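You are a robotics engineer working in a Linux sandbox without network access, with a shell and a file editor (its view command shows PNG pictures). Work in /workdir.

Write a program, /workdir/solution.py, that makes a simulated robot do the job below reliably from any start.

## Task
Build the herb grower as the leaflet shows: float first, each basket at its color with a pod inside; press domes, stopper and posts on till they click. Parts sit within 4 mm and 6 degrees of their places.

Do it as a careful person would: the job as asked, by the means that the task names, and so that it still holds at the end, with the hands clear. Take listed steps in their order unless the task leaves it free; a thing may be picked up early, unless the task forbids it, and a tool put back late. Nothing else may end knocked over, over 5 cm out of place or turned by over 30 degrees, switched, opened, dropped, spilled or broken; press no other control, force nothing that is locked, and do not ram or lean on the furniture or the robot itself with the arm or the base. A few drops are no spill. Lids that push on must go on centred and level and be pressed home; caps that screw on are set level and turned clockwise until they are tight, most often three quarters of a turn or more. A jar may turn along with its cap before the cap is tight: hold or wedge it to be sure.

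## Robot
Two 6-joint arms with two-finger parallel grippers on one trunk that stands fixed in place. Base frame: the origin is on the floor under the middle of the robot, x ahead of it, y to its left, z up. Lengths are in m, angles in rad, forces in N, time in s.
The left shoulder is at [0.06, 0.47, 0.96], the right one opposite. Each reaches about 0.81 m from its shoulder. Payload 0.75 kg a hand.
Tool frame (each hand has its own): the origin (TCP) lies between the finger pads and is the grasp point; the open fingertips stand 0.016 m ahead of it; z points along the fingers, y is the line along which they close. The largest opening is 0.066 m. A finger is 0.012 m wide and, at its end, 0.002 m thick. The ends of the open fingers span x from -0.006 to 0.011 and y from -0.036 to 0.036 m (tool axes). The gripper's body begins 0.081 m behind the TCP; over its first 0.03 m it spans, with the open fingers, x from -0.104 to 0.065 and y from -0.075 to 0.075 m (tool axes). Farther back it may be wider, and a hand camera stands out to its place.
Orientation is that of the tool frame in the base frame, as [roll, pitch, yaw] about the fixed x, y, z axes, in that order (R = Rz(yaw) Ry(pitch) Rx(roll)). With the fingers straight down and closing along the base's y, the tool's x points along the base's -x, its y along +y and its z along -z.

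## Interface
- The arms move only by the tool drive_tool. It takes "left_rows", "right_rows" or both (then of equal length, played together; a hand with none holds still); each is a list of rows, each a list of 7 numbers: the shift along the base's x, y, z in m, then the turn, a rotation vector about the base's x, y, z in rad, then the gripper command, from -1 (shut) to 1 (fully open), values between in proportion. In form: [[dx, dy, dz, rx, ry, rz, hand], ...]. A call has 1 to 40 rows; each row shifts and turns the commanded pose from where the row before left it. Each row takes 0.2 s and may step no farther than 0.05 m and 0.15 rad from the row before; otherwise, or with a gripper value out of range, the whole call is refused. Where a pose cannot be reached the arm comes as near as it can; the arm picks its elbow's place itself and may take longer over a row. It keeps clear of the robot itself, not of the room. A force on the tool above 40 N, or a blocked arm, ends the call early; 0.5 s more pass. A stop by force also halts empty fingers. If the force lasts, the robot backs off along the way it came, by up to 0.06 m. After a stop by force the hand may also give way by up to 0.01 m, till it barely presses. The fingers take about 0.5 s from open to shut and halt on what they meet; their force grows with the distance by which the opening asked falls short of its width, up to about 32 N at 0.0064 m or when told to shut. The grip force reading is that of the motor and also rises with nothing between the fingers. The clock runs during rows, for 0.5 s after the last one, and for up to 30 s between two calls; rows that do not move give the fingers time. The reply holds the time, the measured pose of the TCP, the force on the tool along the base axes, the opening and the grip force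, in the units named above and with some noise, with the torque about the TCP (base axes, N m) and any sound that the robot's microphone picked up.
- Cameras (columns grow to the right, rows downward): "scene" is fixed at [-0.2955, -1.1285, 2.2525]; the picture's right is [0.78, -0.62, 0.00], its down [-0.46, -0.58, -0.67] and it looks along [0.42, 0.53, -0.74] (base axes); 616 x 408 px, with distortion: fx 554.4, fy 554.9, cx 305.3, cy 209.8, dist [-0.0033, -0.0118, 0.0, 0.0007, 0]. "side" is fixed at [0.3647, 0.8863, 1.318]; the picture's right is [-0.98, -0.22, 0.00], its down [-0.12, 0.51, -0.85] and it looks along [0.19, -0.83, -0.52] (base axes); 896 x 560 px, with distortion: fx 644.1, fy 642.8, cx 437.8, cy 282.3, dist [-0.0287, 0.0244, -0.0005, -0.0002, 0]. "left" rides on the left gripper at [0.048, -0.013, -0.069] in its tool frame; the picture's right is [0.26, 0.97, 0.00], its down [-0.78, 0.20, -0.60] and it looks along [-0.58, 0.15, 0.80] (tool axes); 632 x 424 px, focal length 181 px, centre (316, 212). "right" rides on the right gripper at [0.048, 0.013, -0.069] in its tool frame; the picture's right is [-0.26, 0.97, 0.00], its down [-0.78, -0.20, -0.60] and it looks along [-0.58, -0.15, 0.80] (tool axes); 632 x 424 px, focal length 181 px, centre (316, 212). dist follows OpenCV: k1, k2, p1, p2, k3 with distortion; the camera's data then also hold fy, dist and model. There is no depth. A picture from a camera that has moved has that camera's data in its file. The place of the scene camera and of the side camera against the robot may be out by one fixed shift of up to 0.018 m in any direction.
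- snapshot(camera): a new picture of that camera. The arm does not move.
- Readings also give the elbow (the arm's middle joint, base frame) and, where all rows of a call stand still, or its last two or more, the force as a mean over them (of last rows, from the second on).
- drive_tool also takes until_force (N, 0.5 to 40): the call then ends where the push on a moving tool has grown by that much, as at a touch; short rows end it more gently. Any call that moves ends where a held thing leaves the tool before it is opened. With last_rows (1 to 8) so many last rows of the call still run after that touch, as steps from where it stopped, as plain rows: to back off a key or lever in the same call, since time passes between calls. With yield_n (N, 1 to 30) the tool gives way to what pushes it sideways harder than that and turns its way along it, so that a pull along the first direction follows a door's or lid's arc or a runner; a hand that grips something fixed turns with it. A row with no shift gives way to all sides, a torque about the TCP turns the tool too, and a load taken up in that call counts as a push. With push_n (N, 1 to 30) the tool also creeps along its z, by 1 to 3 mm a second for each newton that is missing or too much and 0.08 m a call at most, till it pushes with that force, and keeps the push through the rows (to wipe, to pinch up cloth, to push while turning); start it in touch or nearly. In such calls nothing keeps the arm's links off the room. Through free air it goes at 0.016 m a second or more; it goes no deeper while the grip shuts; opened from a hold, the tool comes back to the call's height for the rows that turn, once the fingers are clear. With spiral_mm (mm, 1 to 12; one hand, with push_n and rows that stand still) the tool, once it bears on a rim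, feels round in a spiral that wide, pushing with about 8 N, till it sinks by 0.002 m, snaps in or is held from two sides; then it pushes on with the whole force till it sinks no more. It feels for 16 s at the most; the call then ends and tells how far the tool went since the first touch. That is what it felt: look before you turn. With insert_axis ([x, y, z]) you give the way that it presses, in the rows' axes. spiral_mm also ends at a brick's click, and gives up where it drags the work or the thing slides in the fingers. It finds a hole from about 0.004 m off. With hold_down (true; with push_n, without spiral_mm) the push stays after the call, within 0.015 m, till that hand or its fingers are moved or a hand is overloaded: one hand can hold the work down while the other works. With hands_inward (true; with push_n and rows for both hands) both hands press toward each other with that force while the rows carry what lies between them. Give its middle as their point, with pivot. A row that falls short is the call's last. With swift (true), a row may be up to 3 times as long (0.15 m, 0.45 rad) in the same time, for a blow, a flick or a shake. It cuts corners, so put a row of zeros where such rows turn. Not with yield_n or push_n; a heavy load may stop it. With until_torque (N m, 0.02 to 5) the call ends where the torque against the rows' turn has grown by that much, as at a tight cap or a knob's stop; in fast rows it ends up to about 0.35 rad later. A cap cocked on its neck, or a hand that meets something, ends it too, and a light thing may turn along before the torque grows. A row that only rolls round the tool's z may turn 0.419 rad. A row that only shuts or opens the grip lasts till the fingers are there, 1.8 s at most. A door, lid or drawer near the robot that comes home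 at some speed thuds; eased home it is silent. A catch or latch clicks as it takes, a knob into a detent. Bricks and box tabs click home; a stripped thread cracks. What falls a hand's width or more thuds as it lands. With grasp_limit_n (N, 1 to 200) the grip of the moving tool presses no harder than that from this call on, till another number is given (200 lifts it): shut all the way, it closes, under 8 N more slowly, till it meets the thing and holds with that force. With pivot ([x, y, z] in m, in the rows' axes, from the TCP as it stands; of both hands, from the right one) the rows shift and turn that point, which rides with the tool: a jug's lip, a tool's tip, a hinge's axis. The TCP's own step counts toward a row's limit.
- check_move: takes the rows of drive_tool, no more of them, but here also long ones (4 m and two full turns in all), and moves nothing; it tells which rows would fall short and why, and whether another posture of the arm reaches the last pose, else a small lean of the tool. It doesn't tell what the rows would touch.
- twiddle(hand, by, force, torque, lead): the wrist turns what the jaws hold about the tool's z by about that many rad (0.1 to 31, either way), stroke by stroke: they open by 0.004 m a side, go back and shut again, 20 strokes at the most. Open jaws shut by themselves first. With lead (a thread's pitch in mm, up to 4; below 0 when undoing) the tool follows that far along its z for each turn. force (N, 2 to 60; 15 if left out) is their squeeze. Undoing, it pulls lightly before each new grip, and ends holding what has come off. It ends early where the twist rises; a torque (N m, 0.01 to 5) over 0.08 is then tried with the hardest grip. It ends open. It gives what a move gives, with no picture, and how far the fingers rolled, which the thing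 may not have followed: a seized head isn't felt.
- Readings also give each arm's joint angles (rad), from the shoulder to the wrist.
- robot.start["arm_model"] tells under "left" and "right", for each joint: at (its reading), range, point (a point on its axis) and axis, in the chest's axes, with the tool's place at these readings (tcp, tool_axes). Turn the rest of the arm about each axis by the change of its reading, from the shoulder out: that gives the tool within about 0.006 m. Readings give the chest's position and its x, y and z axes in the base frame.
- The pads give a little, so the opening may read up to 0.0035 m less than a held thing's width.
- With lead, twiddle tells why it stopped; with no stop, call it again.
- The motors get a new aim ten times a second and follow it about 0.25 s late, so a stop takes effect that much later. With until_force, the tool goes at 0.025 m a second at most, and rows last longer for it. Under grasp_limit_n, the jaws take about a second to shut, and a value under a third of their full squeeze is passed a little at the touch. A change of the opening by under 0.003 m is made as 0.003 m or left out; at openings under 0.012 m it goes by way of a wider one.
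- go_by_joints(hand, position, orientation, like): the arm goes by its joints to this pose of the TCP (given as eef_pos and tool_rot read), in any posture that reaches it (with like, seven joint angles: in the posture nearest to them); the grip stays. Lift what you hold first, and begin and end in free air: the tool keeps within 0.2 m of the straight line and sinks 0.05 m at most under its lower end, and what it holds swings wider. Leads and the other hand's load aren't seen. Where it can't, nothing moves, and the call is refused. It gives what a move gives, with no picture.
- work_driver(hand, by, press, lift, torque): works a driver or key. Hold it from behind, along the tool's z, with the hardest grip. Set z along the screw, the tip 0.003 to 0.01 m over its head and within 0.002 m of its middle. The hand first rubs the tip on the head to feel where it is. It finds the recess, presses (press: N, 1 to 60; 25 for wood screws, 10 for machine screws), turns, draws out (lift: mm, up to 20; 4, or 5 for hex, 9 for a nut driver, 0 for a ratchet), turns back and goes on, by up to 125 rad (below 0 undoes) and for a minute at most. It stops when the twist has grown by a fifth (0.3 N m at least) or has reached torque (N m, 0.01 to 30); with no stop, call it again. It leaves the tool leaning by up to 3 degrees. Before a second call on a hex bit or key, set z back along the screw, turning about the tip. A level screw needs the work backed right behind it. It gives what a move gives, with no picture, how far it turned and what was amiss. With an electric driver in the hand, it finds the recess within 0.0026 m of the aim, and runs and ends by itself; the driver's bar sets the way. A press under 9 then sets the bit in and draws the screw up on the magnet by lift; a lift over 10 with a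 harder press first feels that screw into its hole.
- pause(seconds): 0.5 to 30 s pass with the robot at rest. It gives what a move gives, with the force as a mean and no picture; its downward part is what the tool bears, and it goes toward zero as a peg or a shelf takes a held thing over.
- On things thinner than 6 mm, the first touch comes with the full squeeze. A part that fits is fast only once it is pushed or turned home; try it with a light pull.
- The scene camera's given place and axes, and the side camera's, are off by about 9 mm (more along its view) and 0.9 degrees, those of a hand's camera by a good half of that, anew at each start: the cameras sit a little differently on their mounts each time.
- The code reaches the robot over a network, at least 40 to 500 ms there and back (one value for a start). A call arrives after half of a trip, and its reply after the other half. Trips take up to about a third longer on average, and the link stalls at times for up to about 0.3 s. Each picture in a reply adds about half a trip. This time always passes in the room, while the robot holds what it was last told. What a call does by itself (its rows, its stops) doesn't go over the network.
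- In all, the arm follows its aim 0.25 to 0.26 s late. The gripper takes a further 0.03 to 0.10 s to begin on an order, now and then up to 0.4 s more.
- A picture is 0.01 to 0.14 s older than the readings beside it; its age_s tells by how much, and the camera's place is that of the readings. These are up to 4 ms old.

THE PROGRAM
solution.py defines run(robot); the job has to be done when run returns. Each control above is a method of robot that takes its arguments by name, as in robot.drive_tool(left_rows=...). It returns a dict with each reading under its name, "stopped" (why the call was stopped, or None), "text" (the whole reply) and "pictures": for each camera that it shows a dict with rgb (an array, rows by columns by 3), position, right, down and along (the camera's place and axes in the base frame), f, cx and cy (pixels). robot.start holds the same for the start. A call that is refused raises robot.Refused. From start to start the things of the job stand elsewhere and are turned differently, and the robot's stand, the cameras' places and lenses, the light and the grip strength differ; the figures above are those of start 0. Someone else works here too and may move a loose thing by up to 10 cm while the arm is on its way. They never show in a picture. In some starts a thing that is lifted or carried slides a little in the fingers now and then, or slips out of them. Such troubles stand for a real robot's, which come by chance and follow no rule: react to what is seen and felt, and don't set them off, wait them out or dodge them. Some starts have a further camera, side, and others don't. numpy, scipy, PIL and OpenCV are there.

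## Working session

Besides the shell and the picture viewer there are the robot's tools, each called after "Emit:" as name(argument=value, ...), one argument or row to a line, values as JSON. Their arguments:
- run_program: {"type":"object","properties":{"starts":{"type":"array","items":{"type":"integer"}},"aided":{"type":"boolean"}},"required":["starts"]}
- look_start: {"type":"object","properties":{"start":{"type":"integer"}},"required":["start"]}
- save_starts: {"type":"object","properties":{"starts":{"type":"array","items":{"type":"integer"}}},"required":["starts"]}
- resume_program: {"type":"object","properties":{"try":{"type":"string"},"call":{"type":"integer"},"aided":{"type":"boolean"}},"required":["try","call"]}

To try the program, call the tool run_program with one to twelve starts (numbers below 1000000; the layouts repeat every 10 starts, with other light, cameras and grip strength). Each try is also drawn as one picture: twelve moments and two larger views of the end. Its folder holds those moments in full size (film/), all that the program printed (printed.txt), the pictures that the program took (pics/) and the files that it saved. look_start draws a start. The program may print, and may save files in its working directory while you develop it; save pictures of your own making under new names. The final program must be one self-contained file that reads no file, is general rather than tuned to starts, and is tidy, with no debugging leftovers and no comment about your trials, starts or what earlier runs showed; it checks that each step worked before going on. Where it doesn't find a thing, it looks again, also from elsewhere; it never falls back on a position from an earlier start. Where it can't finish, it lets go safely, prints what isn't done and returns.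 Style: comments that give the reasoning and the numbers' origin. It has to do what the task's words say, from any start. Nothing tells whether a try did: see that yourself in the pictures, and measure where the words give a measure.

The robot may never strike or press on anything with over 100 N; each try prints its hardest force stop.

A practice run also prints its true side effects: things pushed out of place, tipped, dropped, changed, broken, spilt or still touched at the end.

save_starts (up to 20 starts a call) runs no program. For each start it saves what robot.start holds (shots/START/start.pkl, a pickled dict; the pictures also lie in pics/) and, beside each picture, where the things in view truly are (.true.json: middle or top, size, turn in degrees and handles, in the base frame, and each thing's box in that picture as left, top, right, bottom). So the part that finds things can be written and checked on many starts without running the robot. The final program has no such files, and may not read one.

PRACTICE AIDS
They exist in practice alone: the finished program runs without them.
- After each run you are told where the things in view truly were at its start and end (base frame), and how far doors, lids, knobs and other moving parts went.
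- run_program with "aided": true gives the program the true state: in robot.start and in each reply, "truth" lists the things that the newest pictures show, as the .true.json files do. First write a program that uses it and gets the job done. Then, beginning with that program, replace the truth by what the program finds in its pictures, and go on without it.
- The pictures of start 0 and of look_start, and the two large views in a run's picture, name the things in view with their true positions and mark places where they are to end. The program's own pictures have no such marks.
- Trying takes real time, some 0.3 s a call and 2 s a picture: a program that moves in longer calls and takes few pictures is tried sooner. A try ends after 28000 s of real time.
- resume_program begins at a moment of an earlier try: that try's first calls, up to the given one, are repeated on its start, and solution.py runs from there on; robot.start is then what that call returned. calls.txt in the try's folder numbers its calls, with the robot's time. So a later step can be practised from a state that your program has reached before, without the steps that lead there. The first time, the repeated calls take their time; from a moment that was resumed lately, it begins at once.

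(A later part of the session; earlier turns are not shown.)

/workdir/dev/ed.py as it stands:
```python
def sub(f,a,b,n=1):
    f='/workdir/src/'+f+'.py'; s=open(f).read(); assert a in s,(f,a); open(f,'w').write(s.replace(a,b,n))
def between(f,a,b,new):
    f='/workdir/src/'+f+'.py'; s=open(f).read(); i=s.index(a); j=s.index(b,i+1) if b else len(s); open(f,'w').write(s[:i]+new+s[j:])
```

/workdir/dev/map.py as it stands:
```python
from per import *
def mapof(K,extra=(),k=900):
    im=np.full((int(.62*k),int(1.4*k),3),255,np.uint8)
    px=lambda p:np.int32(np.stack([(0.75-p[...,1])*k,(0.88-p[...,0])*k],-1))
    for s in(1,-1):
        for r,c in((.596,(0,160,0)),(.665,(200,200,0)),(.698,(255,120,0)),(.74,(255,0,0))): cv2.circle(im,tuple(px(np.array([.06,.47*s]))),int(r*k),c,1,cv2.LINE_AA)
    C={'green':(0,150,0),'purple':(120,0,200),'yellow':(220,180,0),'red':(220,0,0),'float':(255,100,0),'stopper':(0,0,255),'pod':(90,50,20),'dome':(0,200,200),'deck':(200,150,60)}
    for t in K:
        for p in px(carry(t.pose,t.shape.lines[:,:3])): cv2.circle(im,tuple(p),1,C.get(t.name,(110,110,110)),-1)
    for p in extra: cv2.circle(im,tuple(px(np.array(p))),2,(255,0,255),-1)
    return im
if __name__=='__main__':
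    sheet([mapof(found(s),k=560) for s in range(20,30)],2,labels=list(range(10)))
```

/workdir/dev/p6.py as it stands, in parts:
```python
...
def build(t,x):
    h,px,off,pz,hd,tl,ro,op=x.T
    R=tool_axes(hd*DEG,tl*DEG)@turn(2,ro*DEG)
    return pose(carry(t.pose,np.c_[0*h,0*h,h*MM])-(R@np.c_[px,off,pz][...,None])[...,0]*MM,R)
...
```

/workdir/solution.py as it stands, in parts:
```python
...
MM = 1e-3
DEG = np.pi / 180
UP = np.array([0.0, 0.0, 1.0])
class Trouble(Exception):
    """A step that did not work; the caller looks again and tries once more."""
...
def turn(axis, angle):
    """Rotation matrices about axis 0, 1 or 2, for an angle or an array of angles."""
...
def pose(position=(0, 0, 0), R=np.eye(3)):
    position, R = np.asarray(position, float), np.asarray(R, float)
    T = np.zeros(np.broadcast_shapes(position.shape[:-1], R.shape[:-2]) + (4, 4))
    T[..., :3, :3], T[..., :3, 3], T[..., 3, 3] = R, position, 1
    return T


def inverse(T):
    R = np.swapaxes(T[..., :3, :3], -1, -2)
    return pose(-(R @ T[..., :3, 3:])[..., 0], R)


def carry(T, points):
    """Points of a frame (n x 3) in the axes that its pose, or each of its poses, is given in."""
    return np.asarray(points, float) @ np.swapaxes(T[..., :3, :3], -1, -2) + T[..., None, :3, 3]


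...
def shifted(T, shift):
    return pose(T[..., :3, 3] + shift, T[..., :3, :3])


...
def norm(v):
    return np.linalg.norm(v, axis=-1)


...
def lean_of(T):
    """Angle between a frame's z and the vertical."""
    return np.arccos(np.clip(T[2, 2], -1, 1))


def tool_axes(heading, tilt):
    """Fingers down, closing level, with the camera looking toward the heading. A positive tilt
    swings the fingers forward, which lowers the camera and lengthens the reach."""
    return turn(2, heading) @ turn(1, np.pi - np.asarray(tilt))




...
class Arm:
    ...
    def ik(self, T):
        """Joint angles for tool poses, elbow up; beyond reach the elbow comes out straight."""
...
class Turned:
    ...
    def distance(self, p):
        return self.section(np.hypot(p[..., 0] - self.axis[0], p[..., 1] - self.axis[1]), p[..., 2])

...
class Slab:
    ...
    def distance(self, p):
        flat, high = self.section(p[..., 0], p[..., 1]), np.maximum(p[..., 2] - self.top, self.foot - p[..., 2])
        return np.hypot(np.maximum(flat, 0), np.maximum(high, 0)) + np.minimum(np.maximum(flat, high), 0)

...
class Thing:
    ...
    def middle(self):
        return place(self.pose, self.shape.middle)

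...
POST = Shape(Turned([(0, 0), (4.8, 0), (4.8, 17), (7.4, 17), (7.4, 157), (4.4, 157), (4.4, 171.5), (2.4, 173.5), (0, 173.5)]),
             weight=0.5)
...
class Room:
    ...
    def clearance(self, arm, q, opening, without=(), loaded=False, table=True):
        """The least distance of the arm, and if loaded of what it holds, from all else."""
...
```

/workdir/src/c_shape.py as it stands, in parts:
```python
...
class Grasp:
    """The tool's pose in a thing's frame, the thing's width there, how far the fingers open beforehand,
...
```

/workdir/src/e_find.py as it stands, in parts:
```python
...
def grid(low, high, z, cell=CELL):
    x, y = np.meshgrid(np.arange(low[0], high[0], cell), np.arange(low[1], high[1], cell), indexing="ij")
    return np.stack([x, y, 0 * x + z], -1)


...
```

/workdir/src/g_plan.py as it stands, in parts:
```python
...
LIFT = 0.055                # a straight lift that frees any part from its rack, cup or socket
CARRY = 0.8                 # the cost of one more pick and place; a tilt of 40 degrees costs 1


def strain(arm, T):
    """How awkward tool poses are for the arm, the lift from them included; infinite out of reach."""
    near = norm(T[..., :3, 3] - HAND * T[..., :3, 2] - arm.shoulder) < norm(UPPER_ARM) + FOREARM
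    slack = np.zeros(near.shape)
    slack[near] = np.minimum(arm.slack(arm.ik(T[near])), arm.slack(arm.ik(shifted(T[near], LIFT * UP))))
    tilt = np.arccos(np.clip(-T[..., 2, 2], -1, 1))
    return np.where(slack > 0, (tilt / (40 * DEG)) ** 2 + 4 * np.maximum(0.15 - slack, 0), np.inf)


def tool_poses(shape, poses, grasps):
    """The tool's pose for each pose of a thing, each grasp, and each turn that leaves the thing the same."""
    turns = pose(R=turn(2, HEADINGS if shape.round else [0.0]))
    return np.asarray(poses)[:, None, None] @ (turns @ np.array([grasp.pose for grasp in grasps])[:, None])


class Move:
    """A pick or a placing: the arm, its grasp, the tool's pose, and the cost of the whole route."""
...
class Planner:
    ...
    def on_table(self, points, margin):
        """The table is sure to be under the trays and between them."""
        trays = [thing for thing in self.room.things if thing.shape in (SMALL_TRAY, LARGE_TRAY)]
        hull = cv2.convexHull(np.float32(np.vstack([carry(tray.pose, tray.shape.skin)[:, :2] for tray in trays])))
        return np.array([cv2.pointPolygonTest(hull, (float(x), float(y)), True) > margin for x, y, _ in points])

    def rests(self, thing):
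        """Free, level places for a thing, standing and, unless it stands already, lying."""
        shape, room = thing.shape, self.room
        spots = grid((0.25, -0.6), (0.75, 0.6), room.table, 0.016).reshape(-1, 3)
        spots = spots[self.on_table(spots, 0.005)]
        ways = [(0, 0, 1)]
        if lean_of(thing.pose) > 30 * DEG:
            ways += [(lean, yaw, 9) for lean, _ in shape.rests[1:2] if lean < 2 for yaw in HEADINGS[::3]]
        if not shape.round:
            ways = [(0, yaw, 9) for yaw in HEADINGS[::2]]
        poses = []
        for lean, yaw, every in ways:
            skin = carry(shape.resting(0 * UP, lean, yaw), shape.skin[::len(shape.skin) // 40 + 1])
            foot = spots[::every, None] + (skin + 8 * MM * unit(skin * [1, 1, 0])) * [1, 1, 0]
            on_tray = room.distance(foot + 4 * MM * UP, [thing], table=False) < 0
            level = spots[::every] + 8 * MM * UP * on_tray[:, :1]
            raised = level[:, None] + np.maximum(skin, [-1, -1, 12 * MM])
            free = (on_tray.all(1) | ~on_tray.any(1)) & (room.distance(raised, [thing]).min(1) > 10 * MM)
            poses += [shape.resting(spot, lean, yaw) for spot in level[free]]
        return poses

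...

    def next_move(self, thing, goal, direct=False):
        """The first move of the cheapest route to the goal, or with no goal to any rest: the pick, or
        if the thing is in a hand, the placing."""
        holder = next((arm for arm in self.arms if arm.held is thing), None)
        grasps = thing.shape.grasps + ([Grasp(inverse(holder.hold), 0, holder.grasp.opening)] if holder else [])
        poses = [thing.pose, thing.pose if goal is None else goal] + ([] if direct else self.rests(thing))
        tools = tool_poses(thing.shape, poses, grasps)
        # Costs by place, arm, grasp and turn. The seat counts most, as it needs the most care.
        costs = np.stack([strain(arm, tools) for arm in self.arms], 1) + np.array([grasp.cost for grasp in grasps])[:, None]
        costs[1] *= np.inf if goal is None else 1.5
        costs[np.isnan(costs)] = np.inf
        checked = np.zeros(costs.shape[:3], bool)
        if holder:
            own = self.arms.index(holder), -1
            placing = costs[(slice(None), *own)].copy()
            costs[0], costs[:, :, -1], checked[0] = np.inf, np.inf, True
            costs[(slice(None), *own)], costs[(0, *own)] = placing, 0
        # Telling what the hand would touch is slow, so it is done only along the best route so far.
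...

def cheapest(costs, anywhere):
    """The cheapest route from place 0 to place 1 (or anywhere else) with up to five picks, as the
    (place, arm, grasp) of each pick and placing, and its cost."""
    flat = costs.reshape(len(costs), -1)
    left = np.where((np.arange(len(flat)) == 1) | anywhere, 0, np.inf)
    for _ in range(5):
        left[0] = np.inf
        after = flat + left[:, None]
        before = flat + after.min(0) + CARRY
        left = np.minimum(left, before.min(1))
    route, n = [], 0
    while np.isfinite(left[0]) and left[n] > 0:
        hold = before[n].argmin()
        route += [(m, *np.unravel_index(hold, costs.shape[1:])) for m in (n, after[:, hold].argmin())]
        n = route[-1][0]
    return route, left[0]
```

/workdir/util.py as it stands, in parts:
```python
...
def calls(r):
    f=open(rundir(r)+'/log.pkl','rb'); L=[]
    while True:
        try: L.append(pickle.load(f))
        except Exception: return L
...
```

```bash
cd /workdir
cat > build.sh <<'E'
#!/bin/bash
# build.sh [extra exp files] : concatenates src/*.py into solution.py; FINAL=1 strips the dev parts
cd /workdir; : > solution.py
for n in a_head b_arm c_shape c_parts c_view d_calib e_fit e_find f_room g_plan h_eyes i_hands j_job; do cat src/$n.py >> solution.py; done
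if [ -n "$FINAL" ]; then sed -i '/#dev$/d' solution.py; else cat src/dev_log.py >> solution.py; for n in "$@"; do cat exp/$n.py >> solution.py; done; fi
python -m py_compile solution.py && wc -l solution.py
E
cd dev && python - <<'E'
from ed import *
sub('g_plan',"        ways = [(0, 0, 1)]\n        if lean_of(thing.pose) > 30 * DEG:","        ways = [] if shape is POST else [(0, 0, 1)]             # a post would topple off its pin\n        if lean_of(thing.pose) > 30 * DEG or shape is POST:")
sub('g_plan',"np.inf if goal is None else 1.5","np.inf if goal is None else SEAT_COUNTS")
sub('g_plan',"def strain(","SEAT_COUNTS = 2.5           # a tilt weighs more at the seat, where a millimetre matters\n\n\ndef strain(")
sub('g_plan',"a tilt of 40 degrees costs 1\n\n\n","a tilt of 40 degrees costs 1\n")
sub('g_plan',"        # Costs by place, arm, grasp and turn. The seat counts most, as it needs the most care.\n","        # Costs by place, arm, grasp and turn.\n")
sub('g_plan',"def next_move(self, thing, goal, direct=False):","def next_move(self, thing, goal):")
sub('g_plan',"+ ([] if direct else self.rests(thing))","+ self.rests(thing)")
sub('g_plan','''

def cheapest(''','''
    def improvise(self, thing):
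        """A pick for a round thing that no usual grasp gets at, by a random search that narrows down on
        the best. The fingers may stand askew to its axis, since they square it as they close."""
        arm = min(self.arms, key=lambda arm: norm(arm.shoulder - thing.middle))
        outward = np.arctan2(*(thing.middle - arm.shoulder)[1::-1]) / DEG
        # A height on the axis, where that lies in the tool frame, heading, tilt, roll, and the opening.
        low = np.array([5, -4, -6, 9, outward - 60, 0, -100, 20])
        high = np.array([thing.shape.height / MM - 4, 6, 6, 16, outward + 60, 65, 100, 66])
        chance = np.random.default_rng(0)
        x = chance.uniform(low, high, (20000, 8))
        for narrowing in 0.08 * 0.85 ** np.arange(14):
            x[:, 7] = np.round(x[:, 7] / 3) * 3
            R = tool_axes(x[:, 4] * DEG, x[:, 5] * DEG) @ turn(2, x[:, 6] * DEG)
            T = pose(carry(thing.pose, x[:, :1] * MM * UP) - (R @ x[:, 1:4, None])[..., 0] * MM, R)
            skew, awkward = np.abs(R[:, :, 1] @ thing.pose[:3, 2]), strain(arm, T)
            room = np.full(len(x), -np.inf)
            for opening in np.unique(x[:, 7]):
                some = np.isfinite(awkward) & (skew < 0.45) & (x[:, 7] == opening)
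                if some.any():
                    room[some] = np.min([self.room.clearance(arm, arm.ik(shifted(T[some], height * UP)), opening * MM)
                                         for height in (0.5 * MM, 20 * MM)], axis=0) / MM
            best = np.argsort(awkward + 3 * skew + 0.3 * x[:, 3] - np.minimum(room, 5))[:60]
            T, room, opening = T[best[0]], room[best[0]], x[best[0], 7] * MM
            x = np.vstack([x[best], np.repeat(x[best], 25, 0) + chance.normal(size=(1500, 8)) * (high - low) * narrowing])
            x = np.clip(x, low, high)
        say('improvise', thing.name, x[0].round(0), round(room, 1))  #dev
        if room < -2:
            raise Trouble(f"no hand can get at the {thing.name}")
        return Move(arm, Grasp(inverse(thing.pose) @ T, None, opening), T, 10, False)

    def pick(self, thing, goal):
        try:
            move = self.next_move(thing, goal)
        except Trouble:
            if not thing.shape.round:
                raise
            return self.improvise(thing)
        return move

    def pull(self, trough, seats):
        """How to shift the trough so that the long parts, which stay in one hand, reach their seats
        (the small ones lie between these), or None where it is well placed."""
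        shifts = grid((-0.2, -0.2), (0.201, 0.201), 0, 0.02).reshape(-1, 3)
        shifts = shifts[np.argsort(norm(shifts))]
        worst = np.zeros(len(shifts))
        for thing, seat in seats:
            tools = tool_poses(thing.shape, [thing.pose, *shifted(seat.pose, shifts)], thing.shape.grasps[:13 if thing.shape.round else None])
            own = np.array([grasp.cost for grasp in thing.shape.grasps[:tools.shape[1]]])
            costs = [strain(arm, tools).min(-1) + own for arm in self.arms]
            worst = np.maximum(worst, np.min([(c[0] + SEAT_COUNTS * c[1:]).min(-1) for c in costs], axis=0))
        say('pull? worst', worst[0])  #dev
        if worst[0] < 4:
            return None
        # It is moved no farther than need be, and must have room all along its way.
        others = [trough] + [thing for thing in self.room.things if trough.distance(thing.middle[None] * [1, 1, 0] + trough.middle[2] * UP, 0)[0] < 0.02]
        outline = carry(trough.pose, trough.shape.skin)
        for n in np.argsort(worst + 20 * norm(shifts) + (norm(shifts) > 0.045)):
            if n == 0 or not np.isfinite(worst[n]):
                return None
            way = outline + np.linspace(0.3, 1, 8)[:, None, None] * shifts[n]
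            if self.room.distance(way, others, table=False).min() > 0.012 and self.on_table(way[-1, ::5], -0.02).all():
                say('pull', shifts[n], worst[n])  #dev
                return shifts[n]


def cheapest(''')
E
cat > ../src/dev_log.py <<'E'


import pickle as _pickle, time as _time
np.set_printoptions(precision=1,suppress=True,linewidth=220)
_D={}
def say(*a):
    if 'out' not in _D: _D['out']=open('out.txt','w')
    print(f"{_D.get('t',0):.0f}",*[round(float(x),2) if isinstance(x,(float,np.floating)) else x for x in a],file=_D['out'],flush=True)
def note(tag,view,things,room):
    if 'notes' not in _D: _D['notes']=open('notes.pkl','wb')
    say(f'  [{_D["pics"]}]',tag)
    _pickle.dump(dict(tag=tag,pic=_D['pics'],t=_D['t'],errors=view.arm.errors,white=view.arm.white,read=view.read,things=[(t.name,t.pose) for t in things],room=[(t.name,t.pose) for t in room.things],table=room.table),_D['notes']); _D['notes'].flush()
class Log:
    def __init__(s,robot):
        s.r=robot; s.start=robot.start; s.Refused=robot.Refused; s.f=open('log.pkl','wb'); s.n=0; s.put('start',{},robot.start); _D['pics']=-1
    def put(s,name,kw,r):
        r=dict(r); r['pictures']={c:{k:v for k,v in p.items() if k!='rgb'} for c,p in r.get('pictures',{}).items()}; r['wall']=_time.time(); r['cpu']=_time.process_time()
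        _pickle.dump((name,kw,r),s.f); s.f.flush(); _D['t']=r.get('time_s',_D.get('t',0))
        if name=='snapshot': _D['pics']+=1
        extra=[l for l in r.get('text','').split('\n') if name not in('start','snapshot') and l and not l.startswith(('time_s','left_','right_','chest'))]
        if extra: say('   !',s.n,' | '.join(extra)[:300])
    def __getattr__(s,name):
        def f(**kw):
            r=getattr(s.r,name)(**kw); s.n+=1; s.put(name,kw,r); return r
        return f
E
python - <<'E'
import sys; sys.path.insert(0,'/workdir')
import util,glob,collections
c=collections.Counter()
for d in glob.glob('/workdir/runs/00[67]*'):
    for name,kw,r in util.calls(d)[1:]:
        for l in r['text'].split('\n'):
            if not l.startswith(('time_s','left_','right_','chest')): c[(name,''.join(ch for ch in l if not ch.isdigit())[:260])]+=1
for k,n in c.most_common(20): print(n,k)
print(r.keys())
E
```

```text
682 ('snapshot', 'taken')
590 ('drive_tool', "left joints allow a turn about the tool's z of: [., -.]")
439 ('drive_tool', "right joints allow a turn about the tool's z of: [., -.]")
33 ('drive_tool', 'stops so far: , the hardest at  N')
24 ('pause', 'stops so far: , the hardest at  N')
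4 ('drive_tool', "left joints allow a turn about the tool's z of: [., .]")
4 ('drive_tool', 'stopped in row  (left hand): the force on the tool passed its limit at  N (the readings are from after the stop); the commanded pose is now the measured one')
1 ('drive_tool', "right joints allow a turn about the tool's z of: [., .]")
dict_keys(['stopped', 'text', 'time_s', 'left_eef_pos', 'left_tool_rot', 'left_wrist_force', 'left_ft_torque', 'left_grip_width', 'left_grip_force', 'left_joint angles', 'left_elbow', 'right_eef_pos', 'right_tool_rot', 'right_wrist_force', 'right_ft_torque', 'right_grip_width', 'right_grip_force', 'right_joint angles', 'right_elbow', "left joints allow a turn about the tool's z of", 'chest position', 'chest axes', 'stops so far', 'truth', 'pictures', 'wall', 'cpu'])
```

```bash
cd /workdir && python - <<'E'
import util,numpy as np
for s in range(20,30):
    L=util.calls(f'runs/007_start{s}'); last=None; out=[]
    for i,(name,kw,r) in enumerate(L):
        for t in r.get('truth') or []:
            if 'trough' in t['name']:
                k=(tuple(t['centre'][:2]),t['yaw'])
                if k!=last: out.append(f"{i}:{k[0]} {k[1]:.0f}"); last=k
    P=[r['left_eef_pos'] for n,k,r in L if n=='pause']
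    print(s,' > '.join(out),'| tcp',P[:1],P[-1:])
E
grep -h -E "^(drag 0.08|open)" runs/007_start2[13589]/out.txt
```

```text
20 0:(0.559, 0.074) 27 > 103:(0.559, 0.075) 26 > 104:(0.559, 0.075) 27 > 106:(0.559, 0.076) 26 > 112:(0.557, 0.074) 27 > 115:(0.549, 0.08) 23 > 117:(0.539, 0.088) 20 > 119:(0.527, 0.098) 18 > 120:(0.526, 0.098) 18 > 121:(0.513, 0.108) 16 > 122:(0.512, 0.108) 16 | tcp [[0.4345, 0.0405, 0.8005]] [[0.3835, 0.0999, 0.8002]]
21 0:(0.497, 0.064) -37 > 99:(0.497, 0.065) -37 > 102:(0.497, 0.066) -37 > 105:(0.495, 0.068) -37 > 108:(0.493, 0.069) -37 > 111:(0.495, 0.069) -37 > 114:(0.487, 0.076) -37 > 115:(0.486, 0.077) -37 > 116:(0.472, 0.09) -37 > 117:(0.471, 0.09) -37 > 118:(0.456, 0.104) -36 > 119:(0.455, 0.104) -36 > 120:(0.441, 0.115) -37 | tcp [[0.4103, 0.1606, 0.801]] [[0.3544, 0.2095, 0.8024]]
22 0:(0.572, 0.001) -133 > 96:(0.66, -0.026) -135 | tcp [[0.6423, 0.1182, 0.8057]] [[0.574, 0.1568, 0.8069]]
23 0:(0.491, 0.167) -140 > 102:(0.49, 0.167) -140 > 105:(0.489, 0.166) -139 > 108:(0.488, 0.166) -139 > 111:(0.49, 0.167) -140 > 114:(0.485, 0.175) -136 > 116:(0.475, 0.181) -132 > 118:(0.465, 0.186) -128 > 120:(0.454, 0.191) -125 | tcp [[0.5712, 0.2676, 0.7994]] [[0.5046, 0.3113, 0.7987]]
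24 0:(0.538, 0.169) -151 > 100:(0.537, 0.169) -150 > 103:(0.536, 0.17) -150 > 106:(0.535, 0.17) -149 > 109:(0.535, 0.169) -149 > 110:(0.535, 0.17) -149 > 112:(0.537, 0.17) -150 > 115:(0.529, 0.174) -147 > 117:(0.516, 0.179) -144 > 119:(0.503, 0.184) -142 > 120:(0.502, 0.184) -142 > 121:(0.487, 0.188) -140 > 122:(0.487, 0.189) -140 > 123:(0.486, 0.189) -140 | tcp [[0.6337, 0.2606, 0.7999]] [[0.5638, 0.2955, 0.7996]]
25 0:(0.591, 0.194) -157 > 100:(0.592, 0.194) -157 > 103:(0.592, 0.195) -157 > 106:(0.589, 0.196) -157 > 109:(0.588, 0.197) -157 > 110:(0.588, 0.196) -157 > 112:(0.585, 0.194) -156 > 115:(0.579, 0.199) -159 > 117:(0.565, 0.207) -162 > 118:(0.564, 0.207) -162 > 119:(0.549, 0.216) -163 > 121:(0.533, 0.225) -164 > 122:(0.532, 0.225) -164 | tcp [[0.4655, 0.1703, 0.8031]] [[0.4014, 0.2174, 0.8039]]
26 0:(0.551, 0.208) -131 > 96:(0.482, 0.178) -131 > 97:(0.465, 0.17) -131 | tcp [[0.6232, 0.3161, 0.7988]] [[0.5489, 0.3367, 0.8014]]
27 0:(0.502, 0.202) -26 > 100:(0.5, 0.202) -26 > 103:(0.5, 0.203) -25 > 106:(0.499, 0.203) -25 > 109:(0.498, 0.205) -26 > 115:(0.487, 0.212) -25 > 117:(0.471, 0.222) -25 > 119:(0.453, 0.233) -25 > 120:(0.452, 0.233) -25 > 121:(0.436, 0.242) -25 > 122:(0.435, 0.242) -25 | tcp [[0.3959, 0.2792, 0.8018]] [[0.3289, 0.3169, 0.8025]]
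28 0:(0.55, 0.199) -175 > 99:(0.549, 0.199) -175 > 102:(0.549, 0.2) -175 > 105:(0.546, 0.2) -175 > 108:(0.544, 0.201) -175 > 111:(0.542, 0.199) -174 > 114:(0.535, 0.204) -176 > 116:(0.521, 0.213) -177 > 117:(0.52, 0.214) -177 > 118:(0.505, 0.224) -178 > 119:(0.504, 0.224) -177 > 120:(0.487, 0.235) -177 > 122:(0.487, 0.236) -177 | tcp [[0.4198, 0.2134, 0.8039]] [[0.3578, 0.2577, 0.8036]]
29 0:(0.489, 0.088) 44 > 103:(0.488, 0.089) 44 > 106:(0.487, 0.09) 45 > 107:(0.486, 0.089) 45 > 112:(0.487, 0.089) 45 > 115:(0.481, 0.096) 48 > 117:(0.471, 0.102) 50 > 118:(0.47, 0.103) 50 > 119:(0.457, 0.11) 52 > 120:(0.456, 0.11) 52 > 121:(0.442, 0.115) 53 > 123:(0.443, 0.115) 53 | tcp [[0.6009, 0.1654, 0.8031]] [[0.5388, 0.2117, 0.8024]]
drag 0.08 [ 2.34 -3.45 -0.1  -5.83 -8.01  7.22] 0.0057 [10.8, -9.7, -9.5] 
open [ 2.93 -4.05  0.81 -5.82 -8.02  1.2 ] 0.0298 [-3.0, 3.0, 0.8] 
drag 0.08 [ 5.15 13.25 -1.67 -3.42 -4.74 95.45] 0.0078 [17.1, -3.4, -9.0] 
open [ 5.55 14.55 -1.86 -2.28 -6.31 94.3 ] 0.0298 [4.0, -0.8, -2.3] 
drag 0.08 [  1.21  -0.24  -0.54  -1.03  -3.79 -45.95] 0.0066 [12.5, -8.5, -9.0] 
open [  0.02   0.29   0.35  -1.01  -1.28 -45.6 ] 0.0296 [-2.4, 0.7, -1.3] 
drag 0.08 [  2.55  -2.03   0.53  -3.45 -15.34 -30.72] 0.0058 [13.4, -7.1, -6.9] 
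open [  1.95  -1.24   0.03  -0.7  -14.84 -27.94] 0.0298 [1.4, -0.7, -0.8] 
drag 0.08 [  6.82   6.35  -1.09 -14.67  -4.46  60.23] 0.0069 [20.0, -6.5, -8.4] 
open [  6.56   5.88  -1.67 -17.09  -6.43  63.04] 0.0299 [-2.5, 0.8, 0.2] 
```

```bash
cd /workdir && cat build.sh && wc -l src/* && cat src/a_head.py src/b_arm.py
```

```text
#!/bin/bash
# build.sh [extra exp files] : concatenates src/*.py into solution.py; FINAL=1 strips the dev parts
cd /workdir; : > solution.py
for n in a_head b_arm c_shape c_parts c_view d_calib e_fit e_find f_room g_plan h_eyes i_hands j_job; do cat src/$n.py >> solution.py; done
if [ -n "$FINAL" ]; then sed -i '/#dev$/d' solution.py; else cat src/dev_log.py >> solution.py; for n in "$@"; do cat exp/$n.py >> solution.py; done; fi
python -m py_compile solution.py && wc -l solution.py
  102 src/a_head.py
  233 src/b_arm.py
   46 src/c_parts.py
  183 src/c_shape.py
  117 src/c_view.py
   98 src/d_calib.py
   25 src/dev_log.py
  153 src/e_find.py
   45 src/e_fit.py
  109 src/f_room.py
  184 src/g_plan.py
 1295 total
"""Builds the herb grower: float, deck, baskets, pods, domes, stopper, posts and lamp bar.

Lengths are in metres and angles in radians; a pose is a 4 x 4 matrix in the base frame.
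"""
import itertools

import cv2
import numpy as np
from scipy.sparse import coo_matrix
from scipy.sparse.csgraph import connected_components
from scipy.spatial.transform import Rotation

MM = 1e-3
DEG = np.pi / 180
UP = np.array([0.0, 0.0, 1.0])


class Trouble(Exception):
    """A step that did not work; the caller looks again and tries once more."""


# ---------------------------------------------------------------- geometry

def turn(axis, angle):
    """Rotation matrices about axis 0, 1 or 2, for an angle or an array of angles."""
    angle = np.asarray(angle, float)
    i, j = (axis + 1) % 3, (axis + 2) % 3
    R = np.zeros(angle.shape + (3, 3))
    R[..., axis, axis] = 1
    R[..., i, i] = R[..., j, j] = np.cos(angle)
    R[..., j, i] = np.sin(angle)
    R[..., i, j] = -R[..., j, i]
    return R


def pose(position=(0, 0, 0), R=np.eye(3)):
    position, R = np.asarray(position, float), np.asarray(R, float)
    T = np.zeros(np.broadcast_shapes(position.shape[:-1], R.shape[:-2]) + (4, 4))
    T[..., :3, :3], T[..., :3, 3], T[..., 3, 3] = R, position, 1
    return T


def inverse(T):
    R = np.swapaxes(T[..., :3, :3], -1, -2)
    return pose(-(R @ T[..., :3, 3:])[..., 0], R)


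def carry(T, points):
    """Points of a frame (n x 3) in the axes that its pose, or each of its poses, is given in."""
    return np.asarray(points, float) @ np.swapaxes(T[..., :3, :3], -1, -2) + T[..., None, :3, 3]


def place(T, point):
    return T[..., :3, :3] @ np.asarray(point, float) + T[..., :3, 3]


def shifted(T, shift):
    return pose(T[..., :3, 3] + shift, T[..., :3, :3])


def spin(vector):
    return Rotation.from_rotvec(vector).as_matrix()


def spin_of(R):
    return Rotation.from_matrix(R).as_rotvec()


def nudged(T, step):
    """The pose shifted by step[:3] and turned about its own origin by step[3:]."""
    return pose(T[..., :3, 3] + step[..., :3], spin(step[..., 3:]) @ T[..., :3, :3])


def gap(A, B):
    """The step that takes pose A to pose B."""
    R = B[..., :3, :3] @ np.swapaxes(A[..., :3, :3], -1, -2)
    return np.concatenate([B[..., :3, 3] - A[..., :3, 3], spin_of(R)], -1)


def norm(v):
    return np.linalg.norm(v, axis=-1)


def unit(v):
    return v / np.maximum(norm(v), 1e-12)[..., None]


def heading_of(T):
    return np.arctan2(T[1, 0], T[0, 0])


def lean_of(T):
    """Angle between a frame's z and the vertical."""
    return np.arccos(np.clip(T[2, 2], -1, 1))


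def tool_axes(heading, tilt):
    """Fingers down, closing level, with the camera looking toward the heading. A positive tilt
    swings the fingers forward, which lowers the camera and lengthens the reach."""
    return turn(2, heading) @ turn(1, np.pi - np.asarray(tilt))




# ---------------------------------------------------------------- the arms

# Link lengths as in robot.start["arm_model"]: upper arm (with its sideways kink), forearm, hand.
UPPER_ARM = np.array([0.0595, 0.0, 0.300])
FOREARM, HAND = 0.300, 0.1997
# The model's joint ranges less a margin. The elbow stays bent and the wrist kinked, because a
# straight one turns a millimetre of command into a large swing of the joints.
JOINT_RANGE = np.array([[-2.0, 2.0], [-1.7, 1.222], [0.50, 2.9], [-1.5, 1.5], [0.22, 2.12], [-2.97, 2.97]])
# The joints are position servos with dry friction. Their stiffness is in N m/rad; the rest is from
# moving them to and fro in free air: the lead (rad) by which a command must run ahead before a joint
# follows, and how that lead and the joint's sag grow with each N m of the arm's own weight.
STIFFNESS = np.array([43.0, 200.0, 230.0, 10.4, 37.0, 10.4])
LEAD = np.array([2.6, 4.3, 7.7, 2.2, 2.8, 3.0]) * 1e-3
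LEAD_PER_TORQUE = np.array([0, 1.25, 0, 0, 0, 0]) * 1e-3
SAG_PER_TORQUE = np.array([0, 2.6, 2.0, 7.0, 5.0, 0]) * 1e-3
FULL_OPENING = 0.066


class Arm:
    """One arm. All poses and joint angles that pass in and out of this class are the true ones,
    that is the readings corrected by the calibration."""

    def __init__(self, robot, name):
        self.robot, self.name = robot, name
        self.side = s = 1 if name == "left" else -1
        self.stated_shoulder = np.add(robot.start["arm_model"][name]["point"][1], robot.start["chest position"])
        self.stated_mount = pose([0.04775, -0.01266 * s, -0.06938], Rotation.from_matrix(np.transpose(
            [[0.2561 * s, 0.9666, 0], [-0.7761, 0.2056 * s, -0.5962], [-0.5763, 0.1528 * s, 0.8028]])).as_matrix())
        # What the calibration finds, and how large it may be by the robot's description: six joint
        # offsets, the shift and turn of the camera on the hand, the shift of the shoulder.
        self.errors = np.zeros(15)
        self.doubt = np.diag([0.015] * 3 + [0.04, 0.03, 0.07] + [7 * MM] * 3 + [0.5 * DEG] * 3 + [2.5 * MM] * 3)
        self.camera_shifts = []
        self.white = None                       # what its camera makes of white
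        self.grip = 1.0
        self.held, self.hold = None, None       # the thing in the hand, and its pose in the tool frame
        self.take_reading(robot.start)
        self.lose_command()

    # -- kinematics

    @property
    def shoulder(self):
        return self.stated_shoulder + self.errors[12:]

    def links(self, q):
        """Tool pose, and a point on and the direction of each joint's axis."""
        q = np.asarray(q, float)
        s = -self.side              # the left arm is the right one's mirror image
        waist = turn(2, s * q[..., 0])
        upper = waist @ turn(1, q[..., 1])
        fore = upper @ turn(1, q[..., 2])
        rolled = fore @ turn(2, s * q[..., 3])
        hand = rolled @ turn(1, q[..., 4]) @ turn(2, s * q[..., 5])
        elbow = self.shoulder + upper @ UPPER_ARM
        wrist = elbow + FOREARM * fore[..., 2]
        shoulder = np.broadcast_to(self.shoulder, wrist.shape)
        points = np.stack([shoulder, shoulder, elbow, wrist, wrist, wrist], -2)
        axes = np.stack([s * waist[..., 2], waist[..., 1], waist[..., 1],
                         s * fore[..., 2], rolled[..., 1], s * hand[..., 2]], -2)
        return pose(wrist + HAND * hand[..., 2], hand), points, axes

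    def fk(self, q):
        return self.links(q)[0]

    def ik(self, T):
        """Joint angles for tool poses, elbow up; beyond reach the elbow comes out straight."""
        s = -self.side
        wrist = T[..., :3, 3] - HAND * T[..., :3, 2] - self.shoulder
        upper, kink = norm(UPPER_ARM), np.arctan2(UPPER_ARM[0], UPPER_ARM[2])
        bend = np.arccos(np.clip(((wrist ** 2).sum(-1) - upper ** 2 - FOREARM ** 2) / (2 * upper * FOREARM), -1, 1))
        azimuth = np.arctan2(wrist[..., 1], wrist[..., 0])
        lift = (np.arctan2(norm(wrist[..., :2]), wrist[..., 2])
                - np.arctan2(FOREARM * np.sin(bend), upper + FOREARM * np.cos(bend)))
        M = np.swapaxes(turn(2, azimuth) @ turn(1, lift + bend), -1, -2) @ T[..., :3, :3]
        return np.stack([s * azimuth, lift - kink, bend + kink, s * np.arctan2(M[..., 1, 2], M[..., 0, 2]),
                         np.arccos(np.clip(M[..., 2, 2], -1, 1)), s * np.arctan2(M[..., 2, 1], -M[..., 2, 0])], -1)

    def slack(self, q):
        """How far joint angles stay inside their ranges; below 0 they are out of reach."""
        read = q - self.errors[:6]
        return np.minimum(read - JOINT_RANGE[:, 0], JOINT_RANGE[:, 1] - read).min(-1)

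    def camera_at(self, read, errors):
        """The hand camera's pose at these joint readings if the arm had these errors."""
        T = self.fk(read + errors[..., :6]) @ nudged(self.stated_mount, errors[..., 6:12])
        return shifted(T, errors[..., 12:] - self.errors[12:])

    def give(self, q, force, at=(0, 0, 0)):
        """How far the joints yield to a force on a point of the tool frame."""
        T, points, axes = self.links(q)
        return (np.cross(place(T, at)[..., None, :] - points, force) * axes).sum(-1) / STIFFNESS

    def rest(self, q):
        """How far beyond its command each joint comes to rest, and by how much more or less through friction."""
        T, points, axes = self.links(q)
        elbow, wrist = points[..., 2, :], points[..., 3, :]
        torque = 0
        for joint, middle, weight in ((1, (self.shoulder + elbow) / 2, 7.8), (2, (elbow + wrist) / 2, 7.8),
                                      (5, place(T, [0, 0, -0.11]), 8.8)):
            moment = (np.cross(middle[..., None, :] - points, -weight * UP) * axes).sum(-1)
            torque = torque + moment * (np.arange(6) <= joint)
        load = self.give(q, -self.held.shape.weight * UP) if self.held else 0
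        return SAG_PER_TORQUE * torque + load, LEAD + LEAD_PER_TORQUE * np.abs(torque)

    # -- readings

    def take_reading(self, reply):
        self.reply = reply
        # The position reading is finer than the joints', the joints' turn finer than the angles'.
        joints = np.delete(reply[self.name + "_joint angles"], 2)
        self.read = self.ik(pose(reply[self.name + "_eef_pos"] + self.errors[12:], self.fk(joints)[:3, :3]))
        self.opening = reply[self.name + "_grip_width"]
        if self.held:
            self.held.pose = self.tool @ self.hold

    @property
    def q(self):
        return self.read + self.errors[:6]

    @property
    def tool(self):
        return self.fk(self.q)

    @property
    def tcp(self):
        return self.tool[:3, 3]

    def look(self):
        picture = self.robot.snapshot(camera=self.name)["pictures"][self.name]
        axes = Rotation.from_matrix(np.transpose([picture["right"], picture["down"], picture["along"]])).as_matrix()
        stated = pose(picture["position"], axes) @ inverse(self.stated_mount)
        # The camera's stated place is the freshest reading there is, but for a fixed shift.
        self.camera_shifts.append(stated[:3, 3] - self.reply[self.name + "_eef_pos"])
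        return View(self, picture, self.ik(shifted(stated, self.errors[12:] - np.median(self.camera_shifts, 0))))

    # -- commands

    def lose_command(self):
        """Rows count from the robot's last command, which it does not tell. At first and after a
        stop it is only known to be near the tool; the next moves show where."""
        self.command = self.read - self.rest(self.read)[0]
        self.command_variance = 20.0            # in units of one move's own scatter, squared
        self.drag = np.zeros(6)                 # which way each joint was last pulled, -1 to 1

    def send(self, commands, **options):
        """Plays joint commands, one a row. Returns the text of what ended the call early, if anything."""
        poses = [self.fk(self.command)]
        for T in self.fk(commands):
            last = poses[-1]
            step = gap(last, T)
            pieces = int(max(norm(step[:3]) / 0.048, norm(step[3:]) / 0.145)) + 1
            poses += [nudged(last, step * k / pieces) for k in range(1, pieces + 1)]
        poses = np.array(poses)
        rows = np.c_[gap(poses[:-1], poses[1:]), np.full(len(poses) - 1, self.grip)]
        self.command, self.heard = commands[-1], ""
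        for part in np.array_split(rows, (len(rows) + 39) // 40):
            reply = self.robot.drive_tool(**{self.name + "_rows": part.tolist()}, **options)
            self.take_reading(reply)
            self.heard += reply["text"]
            if reply["stopped"] or "out of reach" in reply["text"]:
                self.lose_command()
                return reply["stopped"] or "out of reach"
        return None

    def paced(self, start, path, pace):
        """A path cut into rows of pace metres, easing in and out."""
        path = np.vstack([start, path])
        steps = gap(self.fk(path[:-1]), self.fk(path[1:]))
        length = np.r_[0, np.cumsum(np.maximum(norm(steps[:, :3]), 0.33 * norm(steps[:, 3:])) + 1e-9)]
        marks = [0.0]
        while marks[-1] < length[-1]:
            done = marks[-1]
            marks.append(done + min(pace, 5 * MM + 1.2 * done, 2 * MM + 0.55 * (length[-1] - done)))
        return np.transpose([np.interp(marks[1:], length, angles) for angles in path.T])

    def follow(self, *paths, pace=0.03, free=True, push=0):
        """Runs along paths of joint angles, each joint's command leading by its friction. In free air
        the place where the arm comes to rest corrects the idea of where the command lies. push adds
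        to the last commands, to press."""
        rows = self.q[None]
        for path in paths:
            rows = np.vstack([rows, self.paced(rows[-1], path, pace)])
        rows = rows - self.errors[:6]
        # A joint turns round only for more than 1 mrad, which is about the noise of its reading.
        drags, turning = [], rows[0]
        for row in rows[1:]:
            moved = (np.abs(row - turning) > 1e-3) | ((row - turning) * self.drag > 0) & (np.abs(self.drag) == 1)
            self.drag = np.where(moved, np.sign(row - turning), self.drag)
            turning = np.where(moved, row, turning)
            drags.append(self.drag)
        sag, lead = self.rest(rows[1:])
        commands = rows[1:] - sag + lead * np.array(drags) + push * np.linspace(0, 1, len(rows))[1:, None]
        start = self.read
        stop = self.send(np.vstack([commands, commands[-1]]))
        if free and not stop:
            # Only a joint that did move tells where its command is; one that stuck only bounds it.
            miss = self.read - rows[-1]
            slid = ((self.read - start) * self.drag > 1.5e-3) | (miss * self.drag < 0)
            beyond = miss - np.clip(miss, lead[-1] * (self.drag - 1), lead[-1] * (self.drag + 1))
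            gain = self.command_variance / (self.command_variance + 1)
            self.command = self.command + gain * np.where(slid, miss, beyond)
            self.command_variance = gain + 0.04
        return stop

    def line(self, target, start=None):
        """Joint angles along the straight way to a tool pose."""
        start = self.tool if start is None else start
        step = gap(start, target)
        count = int(max(norm(step[:3]) / 0.005, norm(step[3:]) / 0.03)) + 1
        return self.ik(nudged(start, step * np.linspace(0, 1, count + 1)[1:, None]))

    def swing(self, q, start=None):
        """Joint angles along the way that turns each joint evenly."""
        start = self.q if start is None else start
        return np.linspace(start, q, int(np.abs(q - start).max() / 0.025) + 2)[1:]

    def settle(self, target, within=1.0 * MM, tries=3):
        """Corrects the last millimetres to a pose in free air. Each move scatters by 0.7 mm."""
        for _ in range(tries):
            miss = gap(self.tool, target)
            if norm(miss[:2]) < within and abs(miss[2]) < 2 * within and norm(miss[3:]) < 12 * within:
                break
            self.follow(self.line(target), pace=0.008)

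    def set_opening(self, width, force=None):
        """Moves the fingers, with the joints' commands eased to where friction holds the arm still."""
        self.grip = float(np.clip(2 * width / FULL_OPENING - 1, -1, 1))
        self.drag = np.zeros(6)
        still = self.read - self.rest(self.read)[0]
        return self.send(np.tile(still, (4, 1)), **({"grasp_limit_n": force} if force else {}))
```

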